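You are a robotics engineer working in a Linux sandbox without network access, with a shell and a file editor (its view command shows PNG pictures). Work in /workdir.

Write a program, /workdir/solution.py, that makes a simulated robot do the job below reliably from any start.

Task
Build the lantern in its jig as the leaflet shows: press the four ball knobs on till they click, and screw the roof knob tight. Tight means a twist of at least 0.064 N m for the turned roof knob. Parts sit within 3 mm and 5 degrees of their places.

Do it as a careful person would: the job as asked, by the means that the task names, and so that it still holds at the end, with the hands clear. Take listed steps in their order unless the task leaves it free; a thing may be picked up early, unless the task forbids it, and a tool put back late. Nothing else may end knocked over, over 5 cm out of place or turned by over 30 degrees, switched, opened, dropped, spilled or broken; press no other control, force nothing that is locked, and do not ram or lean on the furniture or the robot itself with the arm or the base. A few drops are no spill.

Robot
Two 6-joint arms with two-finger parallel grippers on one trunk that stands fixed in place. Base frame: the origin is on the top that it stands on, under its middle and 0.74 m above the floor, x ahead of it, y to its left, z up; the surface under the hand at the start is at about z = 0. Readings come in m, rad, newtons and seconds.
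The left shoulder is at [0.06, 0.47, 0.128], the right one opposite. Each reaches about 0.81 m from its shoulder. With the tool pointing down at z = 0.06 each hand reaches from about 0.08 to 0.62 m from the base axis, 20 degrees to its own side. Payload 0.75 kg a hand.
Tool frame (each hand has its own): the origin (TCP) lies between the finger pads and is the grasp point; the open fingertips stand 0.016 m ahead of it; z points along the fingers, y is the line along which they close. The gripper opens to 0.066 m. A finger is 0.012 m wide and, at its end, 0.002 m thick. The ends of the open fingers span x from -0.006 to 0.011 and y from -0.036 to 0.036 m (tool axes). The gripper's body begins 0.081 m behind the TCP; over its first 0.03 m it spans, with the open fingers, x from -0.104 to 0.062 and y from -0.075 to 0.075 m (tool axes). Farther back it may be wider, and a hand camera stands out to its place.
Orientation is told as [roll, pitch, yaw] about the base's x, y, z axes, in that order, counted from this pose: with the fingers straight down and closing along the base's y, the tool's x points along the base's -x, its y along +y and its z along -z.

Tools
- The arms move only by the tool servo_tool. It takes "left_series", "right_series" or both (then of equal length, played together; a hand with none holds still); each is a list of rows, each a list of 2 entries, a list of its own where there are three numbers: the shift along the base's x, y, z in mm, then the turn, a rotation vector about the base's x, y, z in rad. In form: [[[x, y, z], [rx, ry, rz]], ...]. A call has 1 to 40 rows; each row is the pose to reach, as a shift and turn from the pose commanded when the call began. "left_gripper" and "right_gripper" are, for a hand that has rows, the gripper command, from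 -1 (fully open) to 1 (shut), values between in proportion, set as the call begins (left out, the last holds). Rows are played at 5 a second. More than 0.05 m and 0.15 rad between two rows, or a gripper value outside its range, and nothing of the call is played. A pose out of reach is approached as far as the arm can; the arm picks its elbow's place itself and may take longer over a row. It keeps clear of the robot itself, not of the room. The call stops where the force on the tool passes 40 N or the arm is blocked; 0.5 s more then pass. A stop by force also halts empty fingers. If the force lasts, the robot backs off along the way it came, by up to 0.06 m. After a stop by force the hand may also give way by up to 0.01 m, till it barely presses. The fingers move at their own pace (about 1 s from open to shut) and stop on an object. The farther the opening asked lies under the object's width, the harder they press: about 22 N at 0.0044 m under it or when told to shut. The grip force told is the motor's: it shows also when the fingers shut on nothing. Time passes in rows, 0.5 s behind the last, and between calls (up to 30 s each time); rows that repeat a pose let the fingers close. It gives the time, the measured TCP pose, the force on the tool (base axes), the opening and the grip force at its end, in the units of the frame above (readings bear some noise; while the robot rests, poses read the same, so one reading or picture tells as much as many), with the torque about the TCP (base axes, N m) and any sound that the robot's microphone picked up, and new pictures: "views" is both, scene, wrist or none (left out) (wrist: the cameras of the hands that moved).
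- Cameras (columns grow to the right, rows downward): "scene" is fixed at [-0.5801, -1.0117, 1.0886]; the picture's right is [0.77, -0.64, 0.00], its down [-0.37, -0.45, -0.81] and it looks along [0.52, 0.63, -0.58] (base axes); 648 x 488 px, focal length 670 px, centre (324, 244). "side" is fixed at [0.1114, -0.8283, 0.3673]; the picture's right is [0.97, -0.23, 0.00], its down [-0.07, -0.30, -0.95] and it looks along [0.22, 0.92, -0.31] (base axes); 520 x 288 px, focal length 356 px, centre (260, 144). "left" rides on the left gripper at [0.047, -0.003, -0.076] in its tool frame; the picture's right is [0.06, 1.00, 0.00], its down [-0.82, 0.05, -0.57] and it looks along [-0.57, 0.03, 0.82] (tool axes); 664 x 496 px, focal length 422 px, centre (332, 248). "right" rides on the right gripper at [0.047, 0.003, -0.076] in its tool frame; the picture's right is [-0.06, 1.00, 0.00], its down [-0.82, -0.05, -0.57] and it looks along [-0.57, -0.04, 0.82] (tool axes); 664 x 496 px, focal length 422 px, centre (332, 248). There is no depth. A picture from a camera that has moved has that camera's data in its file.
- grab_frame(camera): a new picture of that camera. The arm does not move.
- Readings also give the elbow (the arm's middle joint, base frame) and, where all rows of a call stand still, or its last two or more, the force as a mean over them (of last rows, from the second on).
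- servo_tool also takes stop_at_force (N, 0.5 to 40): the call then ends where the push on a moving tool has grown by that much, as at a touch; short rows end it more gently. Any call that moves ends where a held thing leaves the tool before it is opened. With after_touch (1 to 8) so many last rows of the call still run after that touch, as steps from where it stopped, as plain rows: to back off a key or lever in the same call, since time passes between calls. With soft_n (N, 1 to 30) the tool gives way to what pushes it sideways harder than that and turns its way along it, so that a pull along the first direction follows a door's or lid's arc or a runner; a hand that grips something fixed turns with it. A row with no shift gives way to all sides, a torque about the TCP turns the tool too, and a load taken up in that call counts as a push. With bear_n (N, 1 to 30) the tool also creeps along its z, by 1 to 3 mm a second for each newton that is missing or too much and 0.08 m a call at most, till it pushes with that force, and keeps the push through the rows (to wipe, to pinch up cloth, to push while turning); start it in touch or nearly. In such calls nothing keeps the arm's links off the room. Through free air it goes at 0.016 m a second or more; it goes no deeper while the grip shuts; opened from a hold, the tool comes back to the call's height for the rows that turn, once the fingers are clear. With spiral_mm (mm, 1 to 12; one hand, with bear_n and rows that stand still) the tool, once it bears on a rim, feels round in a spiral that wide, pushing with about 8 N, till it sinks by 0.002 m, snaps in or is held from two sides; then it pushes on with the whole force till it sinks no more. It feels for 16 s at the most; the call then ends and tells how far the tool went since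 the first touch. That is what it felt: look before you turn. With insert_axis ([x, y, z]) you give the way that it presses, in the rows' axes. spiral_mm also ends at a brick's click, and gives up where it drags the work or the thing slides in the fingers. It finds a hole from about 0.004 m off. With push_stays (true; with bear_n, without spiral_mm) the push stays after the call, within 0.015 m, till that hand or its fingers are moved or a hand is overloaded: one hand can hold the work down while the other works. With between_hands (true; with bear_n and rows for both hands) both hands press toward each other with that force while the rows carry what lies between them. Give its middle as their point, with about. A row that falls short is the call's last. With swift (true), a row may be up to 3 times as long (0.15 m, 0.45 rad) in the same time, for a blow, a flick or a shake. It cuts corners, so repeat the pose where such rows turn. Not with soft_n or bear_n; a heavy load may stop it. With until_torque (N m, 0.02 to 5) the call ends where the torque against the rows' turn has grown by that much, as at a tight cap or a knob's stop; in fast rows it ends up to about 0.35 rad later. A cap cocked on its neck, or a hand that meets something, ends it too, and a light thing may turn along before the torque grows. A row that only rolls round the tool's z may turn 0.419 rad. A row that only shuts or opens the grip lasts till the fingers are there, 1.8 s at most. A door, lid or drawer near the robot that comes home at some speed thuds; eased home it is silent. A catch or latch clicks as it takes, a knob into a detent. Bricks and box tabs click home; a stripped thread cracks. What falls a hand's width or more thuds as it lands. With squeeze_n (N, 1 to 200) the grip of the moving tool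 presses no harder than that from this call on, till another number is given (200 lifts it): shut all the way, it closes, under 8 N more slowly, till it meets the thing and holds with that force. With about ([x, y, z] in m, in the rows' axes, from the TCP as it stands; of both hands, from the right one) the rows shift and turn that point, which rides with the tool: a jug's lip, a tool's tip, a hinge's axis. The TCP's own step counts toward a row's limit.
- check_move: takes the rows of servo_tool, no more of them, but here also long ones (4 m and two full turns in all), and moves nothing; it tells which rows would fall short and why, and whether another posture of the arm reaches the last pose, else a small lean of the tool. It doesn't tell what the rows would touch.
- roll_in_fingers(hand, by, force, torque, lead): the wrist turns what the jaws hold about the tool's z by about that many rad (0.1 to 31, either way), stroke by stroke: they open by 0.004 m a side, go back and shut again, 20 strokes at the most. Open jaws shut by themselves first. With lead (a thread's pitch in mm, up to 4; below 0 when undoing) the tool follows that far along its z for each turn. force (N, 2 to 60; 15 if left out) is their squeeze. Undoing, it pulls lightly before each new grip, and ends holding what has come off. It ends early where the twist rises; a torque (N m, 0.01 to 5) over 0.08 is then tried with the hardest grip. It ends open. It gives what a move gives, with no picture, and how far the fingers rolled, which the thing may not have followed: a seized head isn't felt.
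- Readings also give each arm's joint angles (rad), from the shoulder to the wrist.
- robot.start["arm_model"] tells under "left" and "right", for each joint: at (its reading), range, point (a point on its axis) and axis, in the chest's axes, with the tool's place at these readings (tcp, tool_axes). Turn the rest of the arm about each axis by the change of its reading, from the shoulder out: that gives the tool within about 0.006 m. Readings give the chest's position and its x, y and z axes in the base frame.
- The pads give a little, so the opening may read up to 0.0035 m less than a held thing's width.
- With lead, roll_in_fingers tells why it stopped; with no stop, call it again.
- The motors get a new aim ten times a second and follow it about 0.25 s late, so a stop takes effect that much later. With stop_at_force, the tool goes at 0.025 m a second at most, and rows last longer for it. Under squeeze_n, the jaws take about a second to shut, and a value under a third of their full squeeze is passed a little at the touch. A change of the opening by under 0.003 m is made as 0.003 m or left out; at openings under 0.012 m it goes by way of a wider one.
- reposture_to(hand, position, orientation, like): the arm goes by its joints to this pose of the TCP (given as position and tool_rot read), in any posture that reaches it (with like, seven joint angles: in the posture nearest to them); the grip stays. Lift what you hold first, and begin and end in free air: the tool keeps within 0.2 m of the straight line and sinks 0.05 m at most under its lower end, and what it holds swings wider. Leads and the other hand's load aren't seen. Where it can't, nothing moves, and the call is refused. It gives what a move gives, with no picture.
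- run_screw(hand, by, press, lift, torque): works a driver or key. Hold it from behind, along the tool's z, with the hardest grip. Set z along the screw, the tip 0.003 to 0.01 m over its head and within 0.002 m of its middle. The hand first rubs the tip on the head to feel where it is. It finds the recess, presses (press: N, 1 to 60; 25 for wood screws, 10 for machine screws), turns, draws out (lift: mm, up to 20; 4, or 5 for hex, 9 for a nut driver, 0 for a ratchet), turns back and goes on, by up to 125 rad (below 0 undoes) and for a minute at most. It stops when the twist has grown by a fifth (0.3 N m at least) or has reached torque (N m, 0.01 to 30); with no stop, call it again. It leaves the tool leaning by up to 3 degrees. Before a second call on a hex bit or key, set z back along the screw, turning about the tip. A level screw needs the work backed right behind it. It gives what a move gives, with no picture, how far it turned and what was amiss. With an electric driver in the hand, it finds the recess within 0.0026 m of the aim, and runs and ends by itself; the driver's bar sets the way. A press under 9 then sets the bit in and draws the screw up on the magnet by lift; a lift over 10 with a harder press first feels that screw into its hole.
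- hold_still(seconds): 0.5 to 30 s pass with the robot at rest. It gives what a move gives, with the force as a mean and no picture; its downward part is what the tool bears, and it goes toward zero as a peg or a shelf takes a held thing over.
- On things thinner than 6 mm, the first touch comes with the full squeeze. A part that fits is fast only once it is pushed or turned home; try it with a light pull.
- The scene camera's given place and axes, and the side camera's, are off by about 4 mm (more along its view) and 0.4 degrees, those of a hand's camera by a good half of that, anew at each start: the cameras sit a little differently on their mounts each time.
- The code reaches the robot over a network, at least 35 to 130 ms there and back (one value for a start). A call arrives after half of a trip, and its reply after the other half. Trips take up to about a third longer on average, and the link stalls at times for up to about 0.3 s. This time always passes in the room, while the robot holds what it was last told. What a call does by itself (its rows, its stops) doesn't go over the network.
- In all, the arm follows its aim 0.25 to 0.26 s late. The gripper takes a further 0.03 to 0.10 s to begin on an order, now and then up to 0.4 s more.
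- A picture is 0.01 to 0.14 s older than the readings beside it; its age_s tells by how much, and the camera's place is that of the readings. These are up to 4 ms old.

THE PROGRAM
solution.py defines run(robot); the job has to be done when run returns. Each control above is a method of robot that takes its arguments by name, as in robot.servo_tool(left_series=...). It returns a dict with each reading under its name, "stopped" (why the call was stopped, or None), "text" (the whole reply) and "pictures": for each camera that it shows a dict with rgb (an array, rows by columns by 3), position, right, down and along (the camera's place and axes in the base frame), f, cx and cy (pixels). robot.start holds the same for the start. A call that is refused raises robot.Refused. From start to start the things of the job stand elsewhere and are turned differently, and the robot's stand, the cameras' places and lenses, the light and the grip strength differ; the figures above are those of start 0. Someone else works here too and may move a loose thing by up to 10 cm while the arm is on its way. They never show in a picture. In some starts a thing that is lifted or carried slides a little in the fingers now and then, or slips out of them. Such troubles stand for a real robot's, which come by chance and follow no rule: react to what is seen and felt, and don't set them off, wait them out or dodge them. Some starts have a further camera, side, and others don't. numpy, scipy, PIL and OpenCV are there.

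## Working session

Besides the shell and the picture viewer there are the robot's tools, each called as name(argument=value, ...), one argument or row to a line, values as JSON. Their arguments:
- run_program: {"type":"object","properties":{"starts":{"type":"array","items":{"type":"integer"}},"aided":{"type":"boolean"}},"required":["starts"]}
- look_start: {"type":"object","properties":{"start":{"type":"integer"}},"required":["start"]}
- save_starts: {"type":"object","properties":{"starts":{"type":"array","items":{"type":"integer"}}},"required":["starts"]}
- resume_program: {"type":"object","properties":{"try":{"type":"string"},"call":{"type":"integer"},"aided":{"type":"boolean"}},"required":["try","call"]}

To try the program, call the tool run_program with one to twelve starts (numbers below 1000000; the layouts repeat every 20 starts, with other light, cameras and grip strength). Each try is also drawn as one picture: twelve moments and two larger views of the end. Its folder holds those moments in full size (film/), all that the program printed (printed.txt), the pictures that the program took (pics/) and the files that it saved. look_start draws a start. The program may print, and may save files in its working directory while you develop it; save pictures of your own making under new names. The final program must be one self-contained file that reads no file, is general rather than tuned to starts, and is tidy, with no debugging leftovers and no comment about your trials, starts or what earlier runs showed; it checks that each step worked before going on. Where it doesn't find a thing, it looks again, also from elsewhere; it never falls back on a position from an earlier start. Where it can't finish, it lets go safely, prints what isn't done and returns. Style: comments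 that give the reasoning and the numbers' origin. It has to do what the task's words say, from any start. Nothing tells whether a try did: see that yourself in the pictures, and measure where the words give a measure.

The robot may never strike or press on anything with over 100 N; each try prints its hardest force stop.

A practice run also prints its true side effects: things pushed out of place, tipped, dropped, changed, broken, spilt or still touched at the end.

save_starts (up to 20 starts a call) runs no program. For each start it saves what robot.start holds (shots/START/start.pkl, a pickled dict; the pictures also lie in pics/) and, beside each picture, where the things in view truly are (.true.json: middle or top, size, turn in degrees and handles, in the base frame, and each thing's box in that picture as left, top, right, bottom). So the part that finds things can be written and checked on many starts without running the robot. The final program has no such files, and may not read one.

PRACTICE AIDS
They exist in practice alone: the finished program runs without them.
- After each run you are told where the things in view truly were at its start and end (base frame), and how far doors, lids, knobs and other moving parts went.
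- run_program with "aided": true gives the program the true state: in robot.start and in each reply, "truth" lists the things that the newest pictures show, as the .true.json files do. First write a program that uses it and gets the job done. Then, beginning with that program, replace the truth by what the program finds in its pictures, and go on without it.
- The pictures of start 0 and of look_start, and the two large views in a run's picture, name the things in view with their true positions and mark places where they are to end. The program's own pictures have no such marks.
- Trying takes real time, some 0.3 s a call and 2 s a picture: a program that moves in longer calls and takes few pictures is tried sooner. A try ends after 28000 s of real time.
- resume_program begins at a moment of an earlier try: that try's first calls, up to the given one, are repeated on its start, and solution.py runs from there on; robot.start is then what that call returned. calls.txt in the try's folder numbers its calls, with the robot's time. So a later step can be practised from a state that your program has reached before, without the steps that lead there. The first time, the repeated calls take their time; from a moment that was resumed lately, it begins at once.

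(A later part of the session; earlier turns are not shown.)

```bash
cd /workdir; ls runs/003_start0 runs/003_start0/pics; head -c 3500 runs/003_start0/printed.txt; head -5 runs/003_start0/calls.txt
cat > dev/mont.py <<'EOF'
import sys,cv2,numpy as np,os
def mont(files,out,cols=3,size=(664,496),lab=True):
    ims=[]
    for f in files:
        i=cv2.imread(f) if isinstance(f,str) else f
        i=cv2.resize(i,size,interpolation=cv2.INTER_AREA if size[0]<i.shape[1] else cv2.INTER_CUBIC)
        if isinstance(f,str) and lab: cv2.putText(i,os.path.basename(f)[:-4],(5,size[1]-8),0,0.6,(0,255,255),2)
        ims.append(i)
    while len(ims)%cols: ims.append(ims[0]*0)
    cv2.imwrite(out,np.vstack([np.hstack(ims[k:k+cols]) for k in range(0,len(ims),cols)]))
if __name__=='__main__':
    cols=int(sys.argv[1]); w=int(sys.argv[2])
    mont(sys.argv[3:],'/workdir/v/a.jpg',cols,(w,w*496//664))
EOF
python3 dev/mont.py 3 664 $(ls runs/003_start0/pics/*right.png | sed -n 2,13p)
```

```text
runs/003_start0:
calls.txt
film
film.png
log.pkl
pics
printed.txt
solution.py

runs/003_start0/pics:
000_left.json
000_left.png
000_right.json
000_right.png
000_scene.json
000_scene.png
000_side.json
000_side.png
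002_left.json
002_left.png
004_right.json
004_right.png
007_right.json
007_right.png
009_right.json
009_right.png
012_right.json
012_right.png
014_right.json
014_right.png
016_right.json
016_right.png
019_right.json
019_right.png
021_right.json
021_right.png
024_right.json
024_right.png
026_right.json
026_right.png
028_right.json
028_right.png
031_right.json
031_right.png
033_right.json
033_right.png
035_right.json
035_right.png
036_scene.json
036_scene.png
037_side.json
037_side.png
039_left.json
039_left.png
042_left.json
042_left.png
044_left.json
044_left.png
047_left.json
047_left.png
049_left.json
049_left.png
051_left.json
051_left.png
054_left.json
054_left.png
/workdir/runs/003_start0 ['.link', 'solution.py', 'printed.txt', 'pics'] 2
True
clock: 1.8
left_position: [0.3023, 0.2949, 0.2631]
left_tool_rot: [0.0, -0.002, 0.004]
left_wrist_force: [5.8, -5.0, 2.9]
left_mean force: [5.52, -4.39, 3.53]
left_moment: [-0.05, -0.12, 0.04]
left_grip_width: 0.066
left_grip_force: 0.1
left_joint angles: [0.627, -0.195, 0.0, 1.67, 0.0, 1.667, 0.628]
left_elbow: [0.0599, 0.4701, 0.4339]
right_position: [0.3418, -0.0858, 0.2163]
right_tool_rot: [-0.009, 0.005, 0.005]
right_wrist_force: [4.6, 6.6, 4.6]
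right_mean force: [5.14, 6.89, 4.23]
right_moment: [-0.17, 0.21, 0.01]
right_grip_width: 0.066
right_grip_force: 0.0
right_joint angles: [0.937, 0.442, 0.0, 0.99, 0.0, 1.723, 0.932]
right_elbow: [0.1678, -0.3231, 0.374]
left joints allow a turn about the tool's z of: [3.665, -2.443]
chest position: [0.0, 0.0001, 0.1281]
chest axes: [[1.0, 0.0, 0.0], [0.0, 1.0, 0.0], [0.0, 0.0, 1.0]] ['stopped', 'text', 'clock', 'left_position', 'left_tool_rot', 'left_wrist_force', 'left_mean force', 'left_moment', 'left_grip_width', 'left_grip_force', 'left_joint angles', 'left_elbow', 'right_position', 'right_tool_rot', 'right_wrist_force', 'right_mean force', 'right_moment', 'right_grip_width', 'right_grip_force', 'right_joint angles', 'right_elbow', "left joints allow a turn about the tool's z of", 'chest position', 'chest axes', 'truth', 'pictures']
1.4770212173461914
taken ['stopped', 'text', 'taken', 'truth', 'pictures']
2.707228183746338
[0.25, -0.02, 0.16] [0.2504, -0.0231, 0.1639] [0.005, -0.006, 0.005] None [1.1, 1.0, 3.5] 3.8
[0.27, 0.0, 0.1] [0.2662, -0.0001, 0.0979] [-0.007, 0.002, -0.003] None [-5.8, -11.8, -2.7] 5.6
[0.3, 0.0, 0.06] [0.301, -0.0019, 0.0614] [-0.005, 0.004, -0.005] None [-4.9, -11.4, 1.1] 7.0
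[0.32, -0.06, 0.14] [0.3201, -0.0552, 0.1273] [0.044, 0.024, 1.573] None [3.3, 6.0, -3.9] 10.7
[0.32, -0.04, 0.08] [0.3227, -0.0417, 0.0955] [-0.011, -0.024, 1.572] None [0.1, 1.6, 4.0] 12.1
[0.28, -0.05, 0.12] [0.2815, -0.0485, 0.1067] [-0.019, 0.017, 0.787] None [6.6, 11.2, -0.5] 14.6
[0.26, -0.12, 0.14] [0.2579, -0.1185, 0.1448] [-0.014, -0.014, 0.008] None [5.2, 9.5, -0.1] 17.0
[0.24, -0.19, 0.12] [0.2389, -0.1938, 0.1246] [-0.001, -0.005, -0.009] None [4.3, 8.5, 0.4] 18.6
[0.3, -0.24, 0.12] [0.2994, -0.2397, 0.1232] [0.035, 0.003, 1.569] None [-4.9, -4.5, -2.7] 22.3
[0.3, -0.3, 0.08] [0.2993, -0.3002, 0.0791] [0.002, -0.431, 1.043] None [7.1, 3.6, -1.1] 24.5
[0.3, -0.24, 0.16] [0.3, -0.2399, 0.1612] [-0.016, -0.003, 0.527] None [-4.6, -6.7, -2.9] 26.8
[0.42, -0.22, 0.14] [0.4208, -0.2184, 0.1381] [0.005, 0.002, 0.527] None [-8.6, -5.4, -2.9] 28.8
[0.42, -0.25, 0.09] [0.4204, -0.2509, 0.0836] [0.0, -0.417, 0.525] None [8.2, 4.8, -1.7] 30.7
[0.3, -0.25, 0.25] [0.3037, -0.2491, 0.2505] [-0.026, -0.014, 0.0] None [0.7, 0.7, -5.0] 33.1
[0.2, 0.22, 0.24] [0.2003, 0.2231, 0.2419] [-0.002, -0.007, 0.001] None [3.5, -2.9, 4.6] 35.3
[0.34, 0.3, 0.24] [0.3381, 0.3013, 0.2355] [-0.025, 0.002, -1.578] None [-5.8, 2.6, -3.8] 39.0
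[0.3, 0.1, 0.23] [0.3017, 0.1006, 0.2283] [0.003, 0.004, -1.566] None [-5.1, 9.4, -5.5] 41.4
[0.25, 0.03, 0.21] [0.2479, 0.0307, 0.2113] [0.023, -0.002, -0.527] None [-4.1, 12.1, -4.6] 44.3
[0.25, 0.02, 0.14] [0.2506, 0.0195, 0.1441] [0.004, -0.007, -0.004] None [-0.4, -0.9, 3.5] 46.3
[0.27, 0.0, 0.1] [0.2683, 0.0022, 0.097] [0.006, 0.0, 0.005] None [-4.7, 11.1, 0.1] 47.8
[0.25, 0.03, 0.22] [0.2551, 0.0265, 0.2082] [0.021, 0.012, 0.002] None [0.7, -0.2, -4.7] 49.8
clock: 49.8
left_position: [01 1.8 s servo_tool
2 1.9 s grab_frame
3 3.8 s servo_tool
4 3.9 s grab_frame
5 5.6 s servo_tool
```

View /workdir/v/a.jpg

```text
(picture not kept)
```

```bash
cd /workdir; P=runs/003_start0/pics; python3 dev/mont.py 3 640 $P/033_right.png $P/035_right.png $P/039_left.png $P/042_left.png $P/044_left.png $P/047_left.png $P/049_left.png $P/051_left.png $P/054_left.png
```

```text
(no output)
```

View /workdir/v/a.jpg

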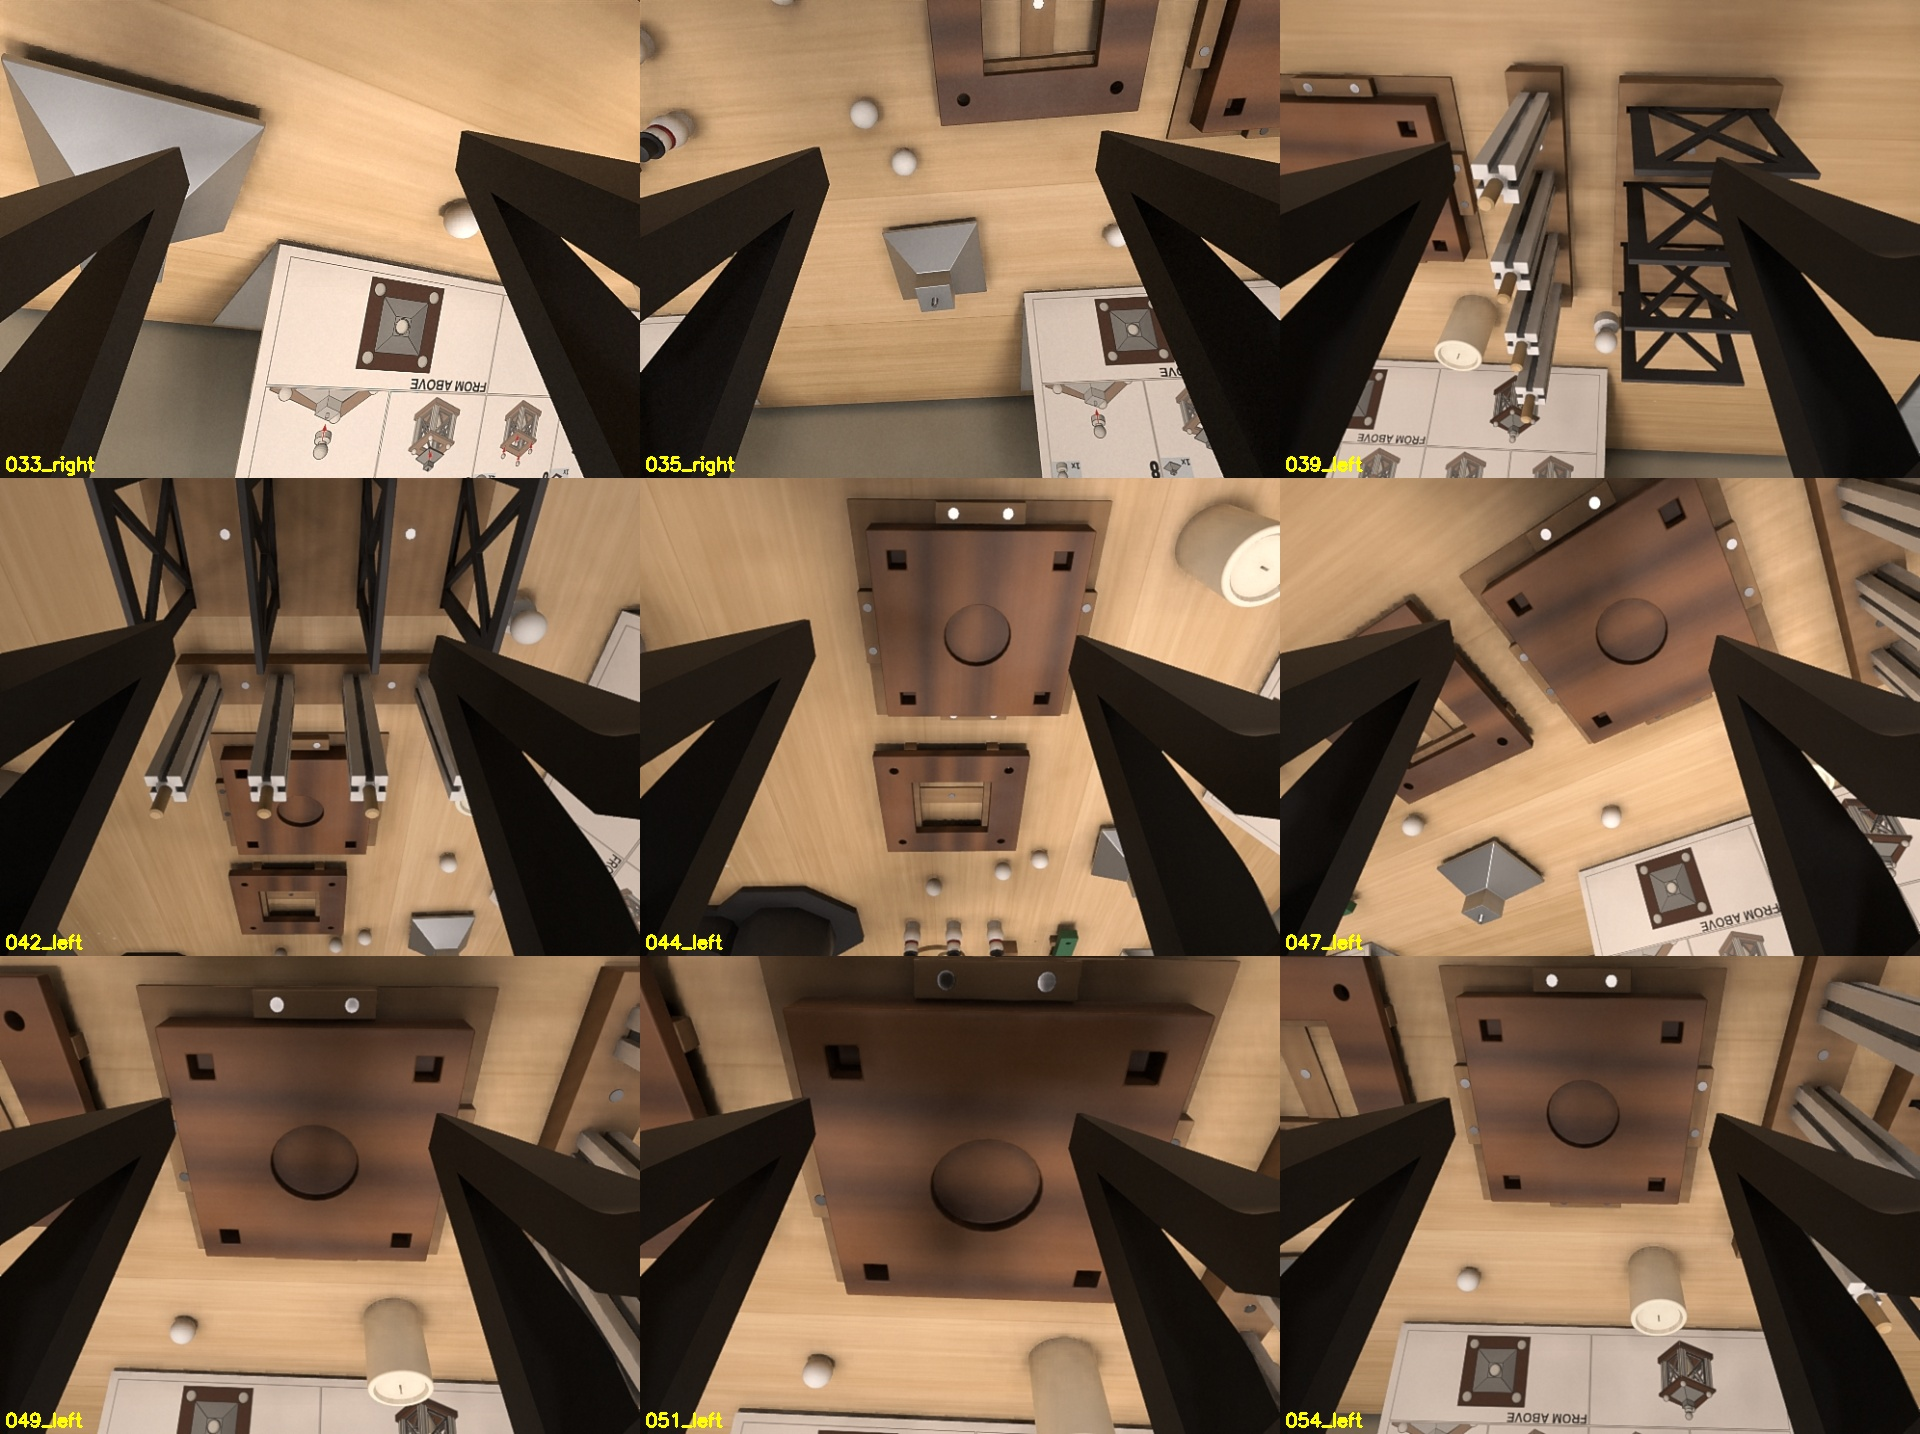

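```bash
cd /workdir; cat > dev/m1.py <<'EOF'
import pickle,numpy as np,cv2,sys
sys.path.insert(0,'dev')
from mont import mont
L=pickle.load(open('runs/003_start0/log.pkl','rb'))
def proj(c,P):
    d=np.asarray(P)-c['position']; z=d@c['along']
    return np.stack([c['cx']+c['f']*(d@c['right'])/z,c['cy']+c['f']*(d@c['down'])/z],-1),z
def sq(cx,cy,z,h,hy=None):
    hy=hy or h
    return np.array([[cx-h,cy-hy,z],[cx+h,cy-hy,z],[cx+h,cy+hy,z],[cx-h,cy+hy,z]])
polys=[sq(.3,-.19,.022,.075),sq(.32,0,.021,.08)]+[sq(.32+a*.055,b*.055,.021,.007) for a in(-1,1) for b in(-1,1)]+[sq(.247+.062*i,.165,.14,.011) for i in range(4)]+[sq(.247+.062*i,.285,.123,.002,.0495) for i in range(4)]
ims=[]
for n,k,r in L:
    for cam,c in r.get('pictures',{}).items():
        im=c['rgb'][...,::-1].copy()
        for p in polys:
            u,z=proj(c,p)
            if z.min()>0.02: cv2.polylines(im,[np.int32(u*16)],True,(0,255,0),1,cv2.LINE_AA,4)
        ims.append(im)
mont([ims[i] for i in (4,5,7,11,18,19,21,22,24)],'v/a.jpg',3,(640,480))
EOF
python3 dev/m1.py
```

```text
(no output)
```

View /workdir/v/a.jpg

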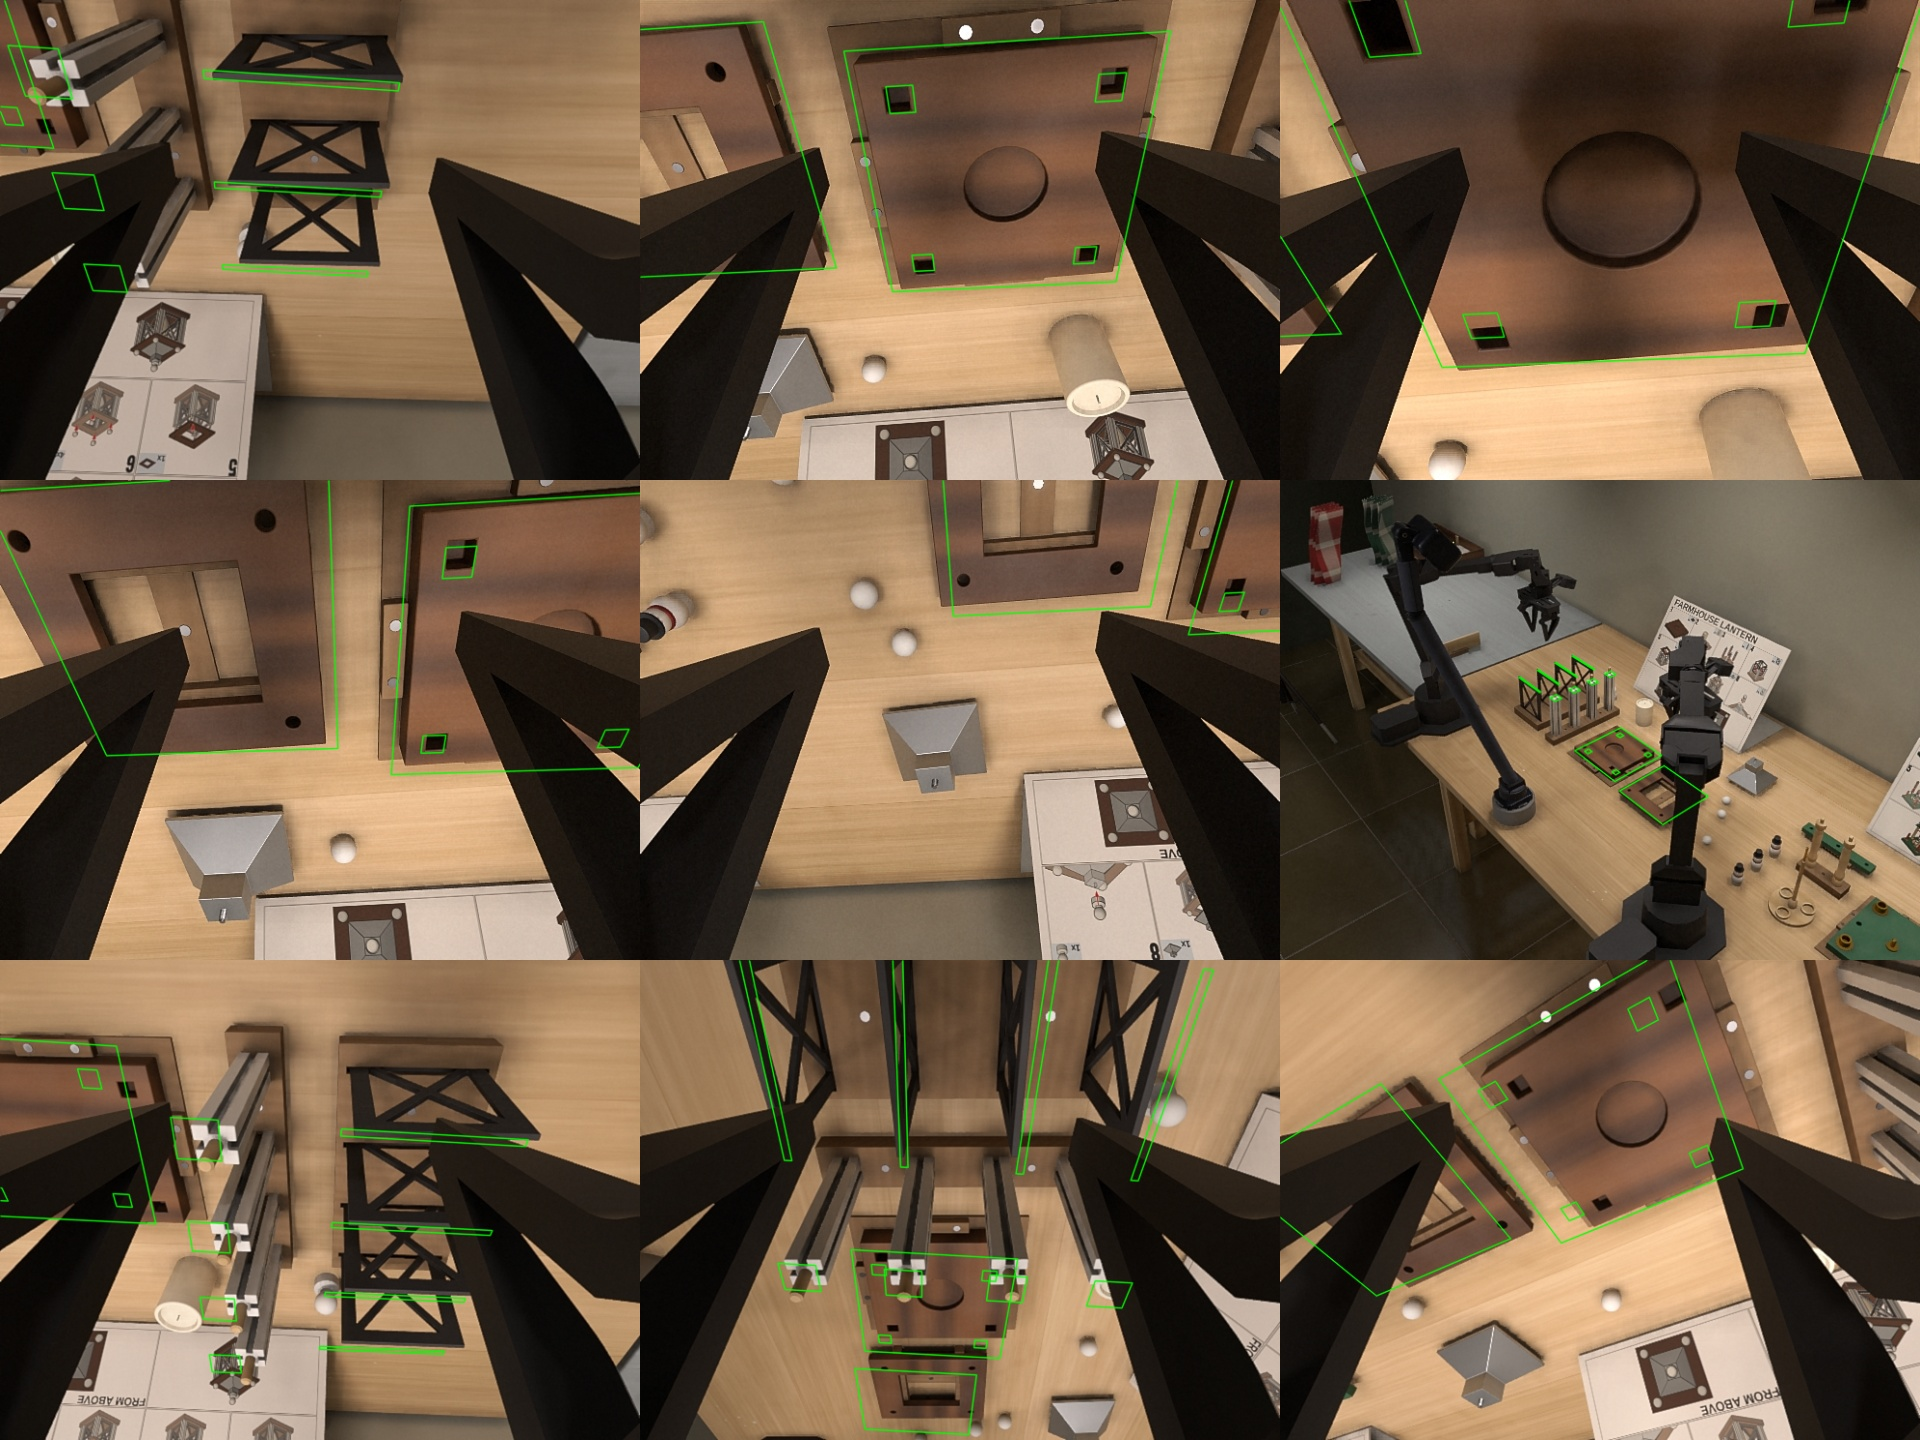

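```bash
cd /workdir; python3 -c "
import cv2,numpy as np
P='runs/003_start0/pics/'
def c(f,x,y,w,h,s): return cv2.resize(cv2.imread(f)[y:y+h,x:x+w],None,fx=s,fy=s,interpolation=cv2.INTER_CUBIC)
a=c('shots/0/pics/000_left.png',170,40,160,260,4)
b=c(P+'002_left.png',200,20,240,260,4)
d=np.vstack([c(P+'014_right.png',115,30,100,100,4),c(P+'009_right.png',55,0,100,80,4),c(P+'026_right.png',530,20,100,80,4)])
im=np.hstack([a,b,d]); im=(255*(im/255.)**0.7).astype('uint8')
cv2.imwrite('v/a.jpg',im)
"
```

```text
(no output)
```

View /workdir/v/a.jpg

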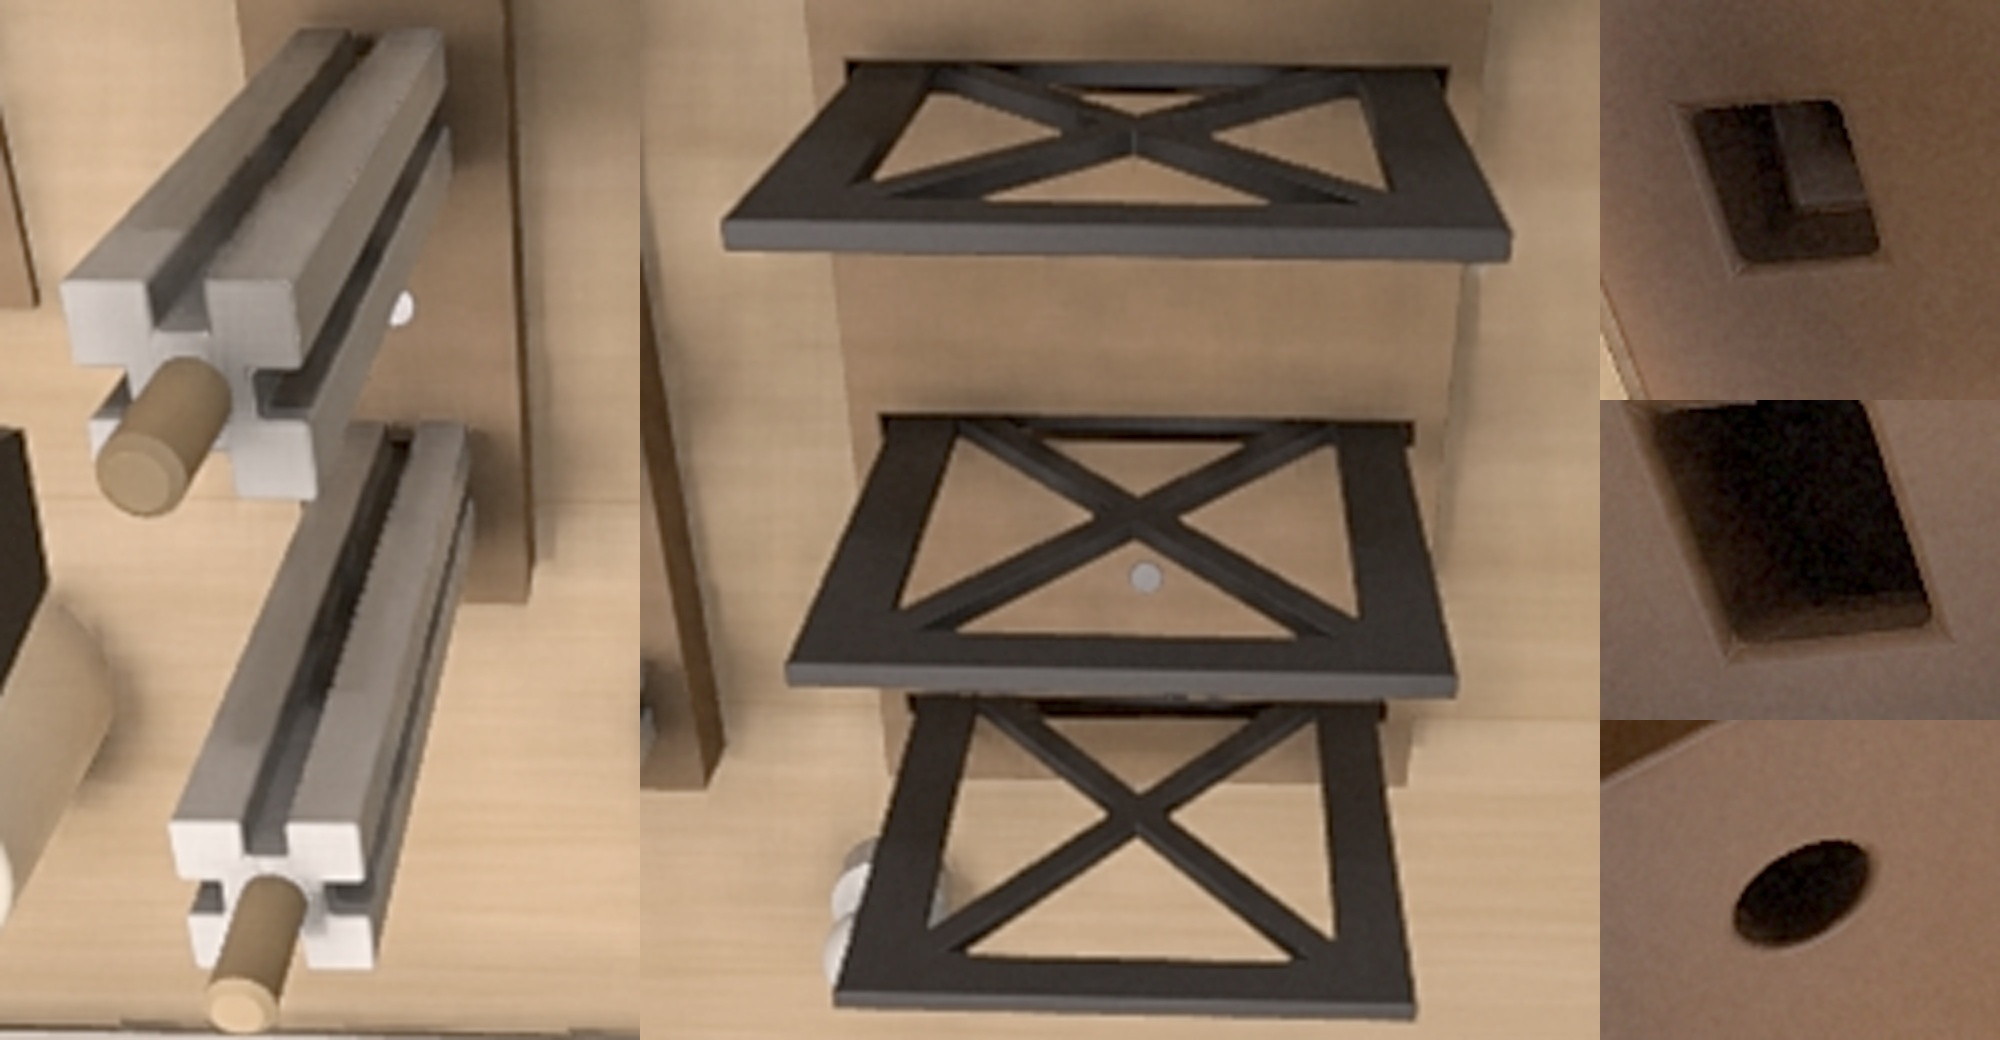

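```bash
cd /workdir; mkdir -p src; cat > src/a_geom.py <<'EOF'
import itertools

import cv2
import numpy as np
from scipy import ndimage
from scipy.spatial.transform import Rotation

MM = 1e-3
DEG = np.pi / 180
EX, EY, EZ = np.eye(3)


# ---------------------------------------------------------------- poses

def turn(vector):
    return cv2.Rodrigues(np.asarray(vector, float))[0]


def turn_vector(matrix):
    return Rotation.from_matrix(matrix).as_rotvec()


def pose(position=(0, 0, 0), rotation=None):
    out = np.eye(4)
    out[:3, 3] = position
    if rotation is not None:
        out[:3, :3] = rotation
    return out


def upright(position, yaw=0.0):
    return pose(position, turn(EZ * yaw))


def inverse(T):
    return pose(-T[:3, :3].T @ T[:3, 3], T[:3, :3].T)


def apply(T, points):
    return np.asarray(points) @ T[:3, :3].T + T[:3, 3]


def shifted(T, shift):
    return pose(T[:3, 3] + shift, T[:3, :3])


def nudged(T, step):
    """T shifted by step[:3] and turned about its own origin by step[3:] (outer axes)."""
    return pose(T[:3, 3] + step[:3], turn(step[3:]) @ T[:3, :3])


def difference(A, B):
    """The step for which nudged(B, step) is A."""
    return np.r_[A[:3, 3] - B[:3, 3], turn_vector(A[:3, :3] @ B[:3, :3].T)]


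def yaw_of(T):
    return np.arctan2(T[1, 0] - T[0, 1], T[0, 0] + T[1, 1])


def tilt_of(T):
    return np.arccos(np.clip(T[2, 2], -1, 1))


def wrap(angle, period=2 * np.pi):
    return (angle + period / 2) % period - period / 2


def norm(v):
    return np.linalg.norm(v, axis=-1)


def unit(v):
    return v / np.maximum(norm(v), 1e-12)[..., None]
EOF
cat > dev/ba0.py <<'EOF'
import sys; sys.path[:0]=['/workdir/src','/workdir/dev']
from a_geom import *
import pickle
from mont import mont
class Shape:
    def __init__(s): s.P=[];s.T=[];s.D=[];s.boxes=[];s.cyl=[];s.tag=[]; s.cur=''
    def line(s,a,b,dark=(0,0,0),n=None):
        a=np.array(a,float);b=np.array(b,float)
        n=n or 10
        t=(np.arange(n)+1)/(n+1)
        s.P+=list(a+t[:,None]*(b-a)); s.T+=[unit(b-a)]*n; s.D+=[np.array(dark,float)]*n; s.tag+=[s.cur]*n
    def rect(s,c,hx,hy,dark=0,n=(10,10)):
        c=np.array(c,float)
        for k in(-1,1):
            s.line(c+[-hx,k*hy,0],c+[hx,k*hy,0],(0,-k*dark,0),n[0]); s.line(c+[k*hx,-hy,0],c+[k*hx,hy,0],(-k*dark,0,0),n[1])
    def circle(s,c,r,dark=0,n=16):
        a=np.arange(n)*2*np.pi/n; u=np.stack([np.cos(a),np.sin(a),0*a],1)
        s.P+=list(np.array(c)+r*u); s.T+=list(np.cross(EZ,u)); s.D+=list(-dark*u); s.tag+=[s.cur]*n
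    def box(s,c,hx,hy,z0,z1): s.boxes.append([[c[0]-hx,c[1]-hy,z0],[c[0]+hx,c[1]+hy,z1]])
    def done(s): s.P=np.array(s.P)*MM;s.T=np.array(s.T);s.D=np.array(s.D);s.boxes=np.array(s.boxes)*MM; s.tag=np.array(s.tag); return s
def hidden(boxes,eye,P,eps=0.25*MM):
    d=P-eye; d=np.where(abs(d)<1e-9,1e-9,d)
    t0=(boxes[:,None,0]+eps-eye)/d; t1=(boxes[:,None,1]-eps-eye)/d
    lo=np.minimum(t0,t1).max(-1); hi=np.maximum(t0,t1).min(-1)
    return ((lo<hi)&(lo<1)&(hi>0)).any(0)
class View:
    def __init__(s,c,name):
        s.name=name; s.rgb=c['rgb']; s.f=c['f']; s.c=np.array([c['cx'],c['cy']])-0.5
        R=np.stack([c['right'],c['down'],c['along']],1); u,_,v=np.linalg.svd(R)
        s.T0=pose(c['position'],u@v); s.T=s.T0.copy(); s.k1=0
        s.img=cv2.GaussianBlur(np.sqrt(s.rgb.astype(np.float32)+6)*16,(0,0),0.8)
        s.lin=cv2.GaussianBlur(s.rgb.astype(np.float32),(0,0),0.7)
        s.mask=np.zeros(s.rgb.shape[:2],np.uint8)
        if name=='right':
            for p in([(0,205),(192,147),(203,195),(95,496),(0,496)],[(664,172),(474,129),(466,180),(605,496),(664,496)]): cv2.fillPoly(s.mask,[np.int32(p)],1)
        if name=='left':
            for p in([(0,182),(181,141),(189,187),(52,496),(0,496)],[(664,220),(448,156),(438,200),(555,496),(664,496)]): cv2.fillPoly(s.mask,[np.int32(p)],1)
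        s.mask[:4]=s.mask[-4:]=1; s.mask[:,:4]=s.mask[:,-4:]=1
    def proj(s,P,T=None,intr=None):
        T=s.T if T is None else T
        q=(P-T[:3,3])@T[:3,:3]; z=np.maximum(q[:,2],1e-3); x=q[:,:2]/z[:,None]
        df,k1,dx,dy=intr if intr is not None else getattr(s,'intr',(0,0,0,0))
        r2=np.minimum((x**2).sum(1),1.5)
        return s.c+[dx,dy]+(s.f+df)*x*(1+k1*r2)[:,None]
    def samples(s,sh):
        u=s.proj(sh.P); t=unit(s.proj(sh.P+sh.T*1e-4)-u); n=np.stack([-t[:,1],t[:,0]],1)
        dk=np.sign(((s.proj(sh.P+sh.D*1e-4)-u)*n).sum(1))
        H,W=s.mask.shape
        ok=s.mask[np.clip(u[:,1],0,H-1).astype(int),np.clip(u[:,0],0,W-1).astype(int)]==0
        i=np.flatnonzero(ok); i=i[~hidden(sh.boxes,s.T[:3,3],sh.P[i])]
        return i,u[i],n[i],dk[i]
    def search(s,u,n,dk,R):
        o=np.arange(-R-1,R+1.01,0.5); t=np.stack([n[:,1],-n[:,0]],1)
        prof=0
        for k in(-1,0,1):
            g=(u[:,None]+k*t[:,None]+o[None,:,None]*n[:,None]).astype(np.float32)
            prof=prof+cv2.remap(s.lin,g[...,0],g[...,1],cv2.INTER_CUBIC,borderMode=cv2.BORDER_REPLICATE)/3
        d=prof[:,2:]-prof[:,:-2]; m=norm(d); o=o[1:-1]
        m=np.where(d.sum(-1)*dk[:,None]>0,0,m)
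        pk=(m[:,1:-1]>=m[:,2:])&(m[:,1:-1]>m[:,:-2])&(m[:,1:-1]>3.5)
        sc=np.where(pk,np.sqrt(m[:,1:-1])*np.exp(-.5*(o[1:-1]/(0.7*R))**2),0)
        j=sc.argmax(1); r=np.arange(len(u)); ok=sc[r,j]>0
        a,b,c=m[r,j],m[r,j+1],m[r,j+2]
        off=o[j+1]+0.25*(a-c)/np.minimum(a-2*b+c,-1e-6)
        return ok,off
    def coarse(s,sh,R=50):
        g=s.img.mean(2); gx=cv2.GaussianBlur(cv2.Sobel(g,-1,1,0),(0,0),2); gy=cv2.GaussianBlur(cv2.Sobel(g,-1,0,1),(0,0),2)
        m=np.hypot(gx,gy)+12; gx=np.pad(gx/m*(1-s.mask),R+1); gy=np.pad(gy/m*(1-s.mask),R+1)
        best=None; T0=s.T.copy()
        for roll in np.arange(-4,4.1,1)*DEG:
            s.T=T0@pose(rotation=turn(EZ*roll))
            i,u,n,dk=s.samples(sh); acc=np.zeros((2*R+1,2*R+1))
            for (x,y),nn,k in zip(np.round(u).astype(int)+1,n,dk):
                v=gx[y:y+2*R+1,x:x+2*R+1]*nn[0]+gy[y:y+2*R+1,x:x+2*R+1]*nn[1]
                acc+=abs(v)*.5 if k==0 else -k*v
            y,x=np.unravel_index(acc.argmax(),acc.shape)
            if best is None or acc.max()>best[0]: best=(acc.max(),s.T@pose(rotation=turn([(y-R)/s.f*.9,-(x-R)/s.f*.9,0])))
        s.T=best[1]
    def fit(s,sh,Rs=(10,8,5,3,2,2)):
        for R in Rs:
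            i,u,n,dk=s.samples(sh)
            if len(i)<20: return
            ok,off=s.search(u,n,dk,R); i,n,tg=i[ok],n[ok],(u+off[:,None]*n)[ok]
            for it in range(4):
                f=lambda d:((s.proj(sh.P[i],nudged(s.T,d))-tg)*n).sum(1)
                r=f(np.zeros(6)); J=np.stack([(f(e*1e-6)-r)/1e-6 for e in np.eye(6)],1)
                w=1/(1+(r/(R/5))**2)**2; pr=np.diag(1/np.array([.01]*3+[.1]*3)**2)*R*R
                s.T=nudged(s.T,-np.linalg.solve(J.T*w@J+pr,J.T@(w*r)+pr@difference(s.T,s.T0)))
        s.r=r
    def draw(s,sh,z=1):
        im=cv2.resize(s.rgb[...,::-1],None,fx=z,fy=z,interpolation=cv2.INTER_CUBIC); i,u,n,dk=s.samples(sh)
        for p in u: cv2.circle(im,tuple(np.int32(((p+.5)*z-.5)*16)),16,(0,255,0),-1,cv2.LINE_AA,4)
        return im
G=dict(bx=320,by=0,bz=21,bh=75,hs=56,hh=6.3,rr=25,fh=75,fo=38,fr=4.8,fs=56,jh=87,jz=3,cl=28,cz=11,sr=2.9,so=81.5,sa=16,ci=75.5,
       pz=140,g=2.6,gd=6,dr=4,ph=11,rz=20,rx=112,ry=18,rs=62,qz=20,qx=112,qy=57,qs=62,pw=49.5,pt=2,pi=37,ptb=12,slw=2.8,sll=50.3)
def model(G):
    globals().update({'g_'+k:v for k,v in G.items()}); s=Shape(); b=np.array([g_bx,g_by,0.])
    s.cur='base'; s.rect(b+[0,0,g_bz],g_bh,g_bh,0,(30,30)); s.box(b,g_bh,g_bh,0,g_bz)
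    s.cur='recess'; s.circle(b+[0,0,g_bz],g_rr,1,40)
    s.cur='jig'; s.rect(b+[0,0,g_jz],g_jh,g_jh,0,(30,30)); s.box(b,g_jh,g_jh,-1,g_jz)
    f=np.array([300,-190,22.])
    s.cur='frame'; s.rect(f,g_fh,g_fh,0,(30,30)); s.rect(f,g_fo,g_fo,0,(16,16))
    for a in(-1,1):
        s.cur='cleat'
        m=(g_jh+g_ci)/2; w=(g_jh-g_ci)/2
        s.rect(b+[a*m,0,g_cz],w,g_cl,0,(3,10)); s.box(b+[a*m,0,0],w,g_cl,0,g_cz)
        s.rect(b+[0,a*m,g_cz],g_cl,w,0,(10,3)); s.box(b+[0,a*m,0],g_cl,w,0,g_cz)
        for c in(-1,1):
            s.cur='hole'; s.rect(b+[a*g_hs,c*g_hs,g_bz-.7],g_hh,g_hh,1,(6,6))
            s.cur='fhole'; s.circle(f+[a*g_fs,c*g_fs,0],g_fr,1)
            s.cur='screw'; s.circle(b+[a*g_so,c*g_sa,g_cz+.3],g_sr,0,8); s.circle(b+[c*g_sa,a*g_so,g_cz+.3],g_sr,0,8)
        s.circle([340+a*g_rs,165,g_rz+.3],g_sr,0,8); s.circle([340+a*g_qs,285,g_qz+.3],g_sr,0,8)
    s.cur='rack'; s.rect([340,165,g_rz],g_rx,g_ry,0,(40,8)); s.box([340,165],g_rx,g_ry,-1,g_rz); s.rect([340,165,0],g_rx,g_ry,1,(40,8))
    s.cur='qrack'; s.rect([340,285,g_qz],g_qx,g_qy,0,(40,20)); s.box([340,285],g_qx,g_qy,-1,g_qz); s.rect([340,285,0],g_qx,g_qy,1,(40,20))
    for i in range(4):
        p=np.array([247+62*i,165,0.]); s.cur='post'
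        s.box(p,g_gd,g_gd,0,g_pz); s.box(p,g_dr,g_dr,0,158.5); s.circle(p+[0,0,159.2],g_dr,0,10)
        for a in(-1,1):
            for c in(-1,1):
                m=(g_ph+g_g)/2;w=(g_ph-g_g)/2; s.box(p+[a*m,c*m,0],w,w,0,g_pz)
                s.line(p+[a*g_ph,c*g_g,g_pz],p+[a*g_ph,c*g_ph,g_pz],n=4); s.line(p+[a*g_g,c*g_ph,g_pz],p+[a*g_ph,c*g_ph,g_pz],n=4)
                s.line(p+[a*g_ph,c*g_g,g_pz],p+[a*g_gd,c*g_g,g_pz],(0,-c,0),n=2); s.line(p+[a*g_g,c*g_ph,g_pz],p+[a*g_g,c*g_gd,g_pz],(-a,0,0),n=2)
                s.line(p+[a*g_ph,c*g_ph,g_rz],p+[a*g_ph,c*g_ph,g_pz],n=12)
                s.line(p+[a*g_ph,c*g_g,g_rz],p+[a*g_ph,c*g_g,g_pz],(0,-c,0),n=12); s.line(p+[a*g_g,c*g_ph,g_rz],p+[a*g_g,c*g_ph,g_pz],(-a,0,0),n=12)
            s.line(p+[a*g_gd,-g_g,g_pz],p+[a*g_gd,g_g,g_pz],(a,0,0),n=2); s.line(p+[-g_g,a*g_gd,g_pz],p+[g_g,a*g_gd,g_pz],(0,a,0),n=2)
        p=np.array([247+62*i,285,0.]); s.cur='panel'
        s.rect(p+[0,0,123],g_pt,g_pw,0,(2,20)); s.box(p,g_pt,g_pw,0,123)
        for a in(-1,1):
            s.line(p+[a*g_pt,-20,123-g_ptb],p+[a*g_pt,20,123-g_ptb],(0,0,1))
            for c in(-1,1):
                s.line(p+[a*g_pt,c*g_pw,g_qz],p+[a*g_pt,c*g_pw,123],n=14); s.line(p+[a*g_pt,c*g_pi,30],p+[a*g_pt,c*g_pi,100],(0,c,0),n=8)
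        s.cur='slot'; s.rect(p+[0,0,g_qz],g_slw,g_sll,1,(2,12))
    return s.done()
def views_of(path,cams=('left','right')):
    V=[];last=None
    for n,k,r in pickle.load(open(path,'rb')):
        if 'left_position' in r: last=r
        for cam,c in r.get('pictures',{}).items():
            if cam in cams: v=View(c,cam); v.read=last; V.append(v)
    return V
if __name__=='__main__':
    V=views_of('runs/003_start0/log.pkl'); sh=model(G)
    for k,v in enumerate(V):
        v.coarse(sh); v.fit(sh); d=difference(v.T,v.T0)
        print(k,v.name,(d[:3]/MM).round(1),(d[3:]/DEG).round(2),len(getattr(v,'r',[])),np.median(abs(getattr(v,'r',np.ones(1)))).round(2))
    pickle.dump([v.T for v in V],open('dev/T0.pkl','wb'))
    mont([V[i].draw(sh) for i in (2,3,6,10,11,17,18,19,21)],'v/a.jpg',3,(664,496))
EOF
python3 dev/ba0.py
```

```text
0 right [-0.6  4.3  0.5] [ 1.57 -0.7  -0.66] 209 0.4
1 left [-4.2  5.2  5. ] [-1.41 -0.9  -3.2 ] 582 0.41
2 left [-3.5  2.9  4.7] [-0.75 -0.98 -3.07] 629 0.42
3 right [ 2.4 -3.2 -1.6] [ 1.04  0.42 -0.63] 278 0.58
4 right [-2.1 -5.6 -4.9] [ 1.81 -0.75 -1.13] 216 0.2
5 right [-1.9 -5.1 -5. ] [ 1.6  -0.82 -1.34] 118 0.19
6 right [-1.3  6.1  0.4] [ 1.81 -0.58 -0.49] 483 0.47
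7 right [-0.3  6.1  0.9] [ 1.86 -0.38 -0.22] 398 0.57
8 right [-2.   1.  -0.8] [ 2.74 -0.54 -0.71] 271 0.41
9 right [-4.4  4.6 -2.1] [ 1.52 -1.63 -0.96] 251 0.4
10 right [-1.6  4.3 -0.5] [ 1.7  -1.16 -1.14] 235 0.18
11 right [-3.1 -2.4 -0.8] [ 0.64 -0.99 -1.14] 403 0.47
12 right [-0.5  3.5  1.2] [ 1.03 -1.23 -1.55] 812 0.29
13 right [-1.3  4.3 -1.8] [ 1.77 -1.44 -1.07] 184 0.17
14 right [0.2 1.4 0.3] [ 1.7  -1.24 -1.21] 42 0.15
15 right [0. 0. 0.] [-2.79  1.15  2.6 ] 0 1.0
16 right [ 0.2  1.7 -0.2] [ 1.23 -1.29  0.59] 187 0.56
17 left [-6.2  5.   5. ] [-2.01 -0.65 -3.16] 1136 0.34
18 left [3.6 0.4 3. ] [-1.41 -1.46 -3.12] 1299 0.38
19 left [ 1.9 -0.6 -0.7] [-2.31 -0.9  -3.16] 403 0.51
20 left [ 0.  -0.8  2.4] [-1.48 -0.25 -2.86] 298 0.62
21 left [-5.  -6.1 -2.4] [-2.3  -0.53 -2.58] 266 0.5
22 left [-5.5 -6.6 -1.8] [-2.03 -0.77 -3.03] 218 0.27
23 left [-3.6 -1.  -1.3] [-3.38 -0.14 -2.36] 380 0.58
```

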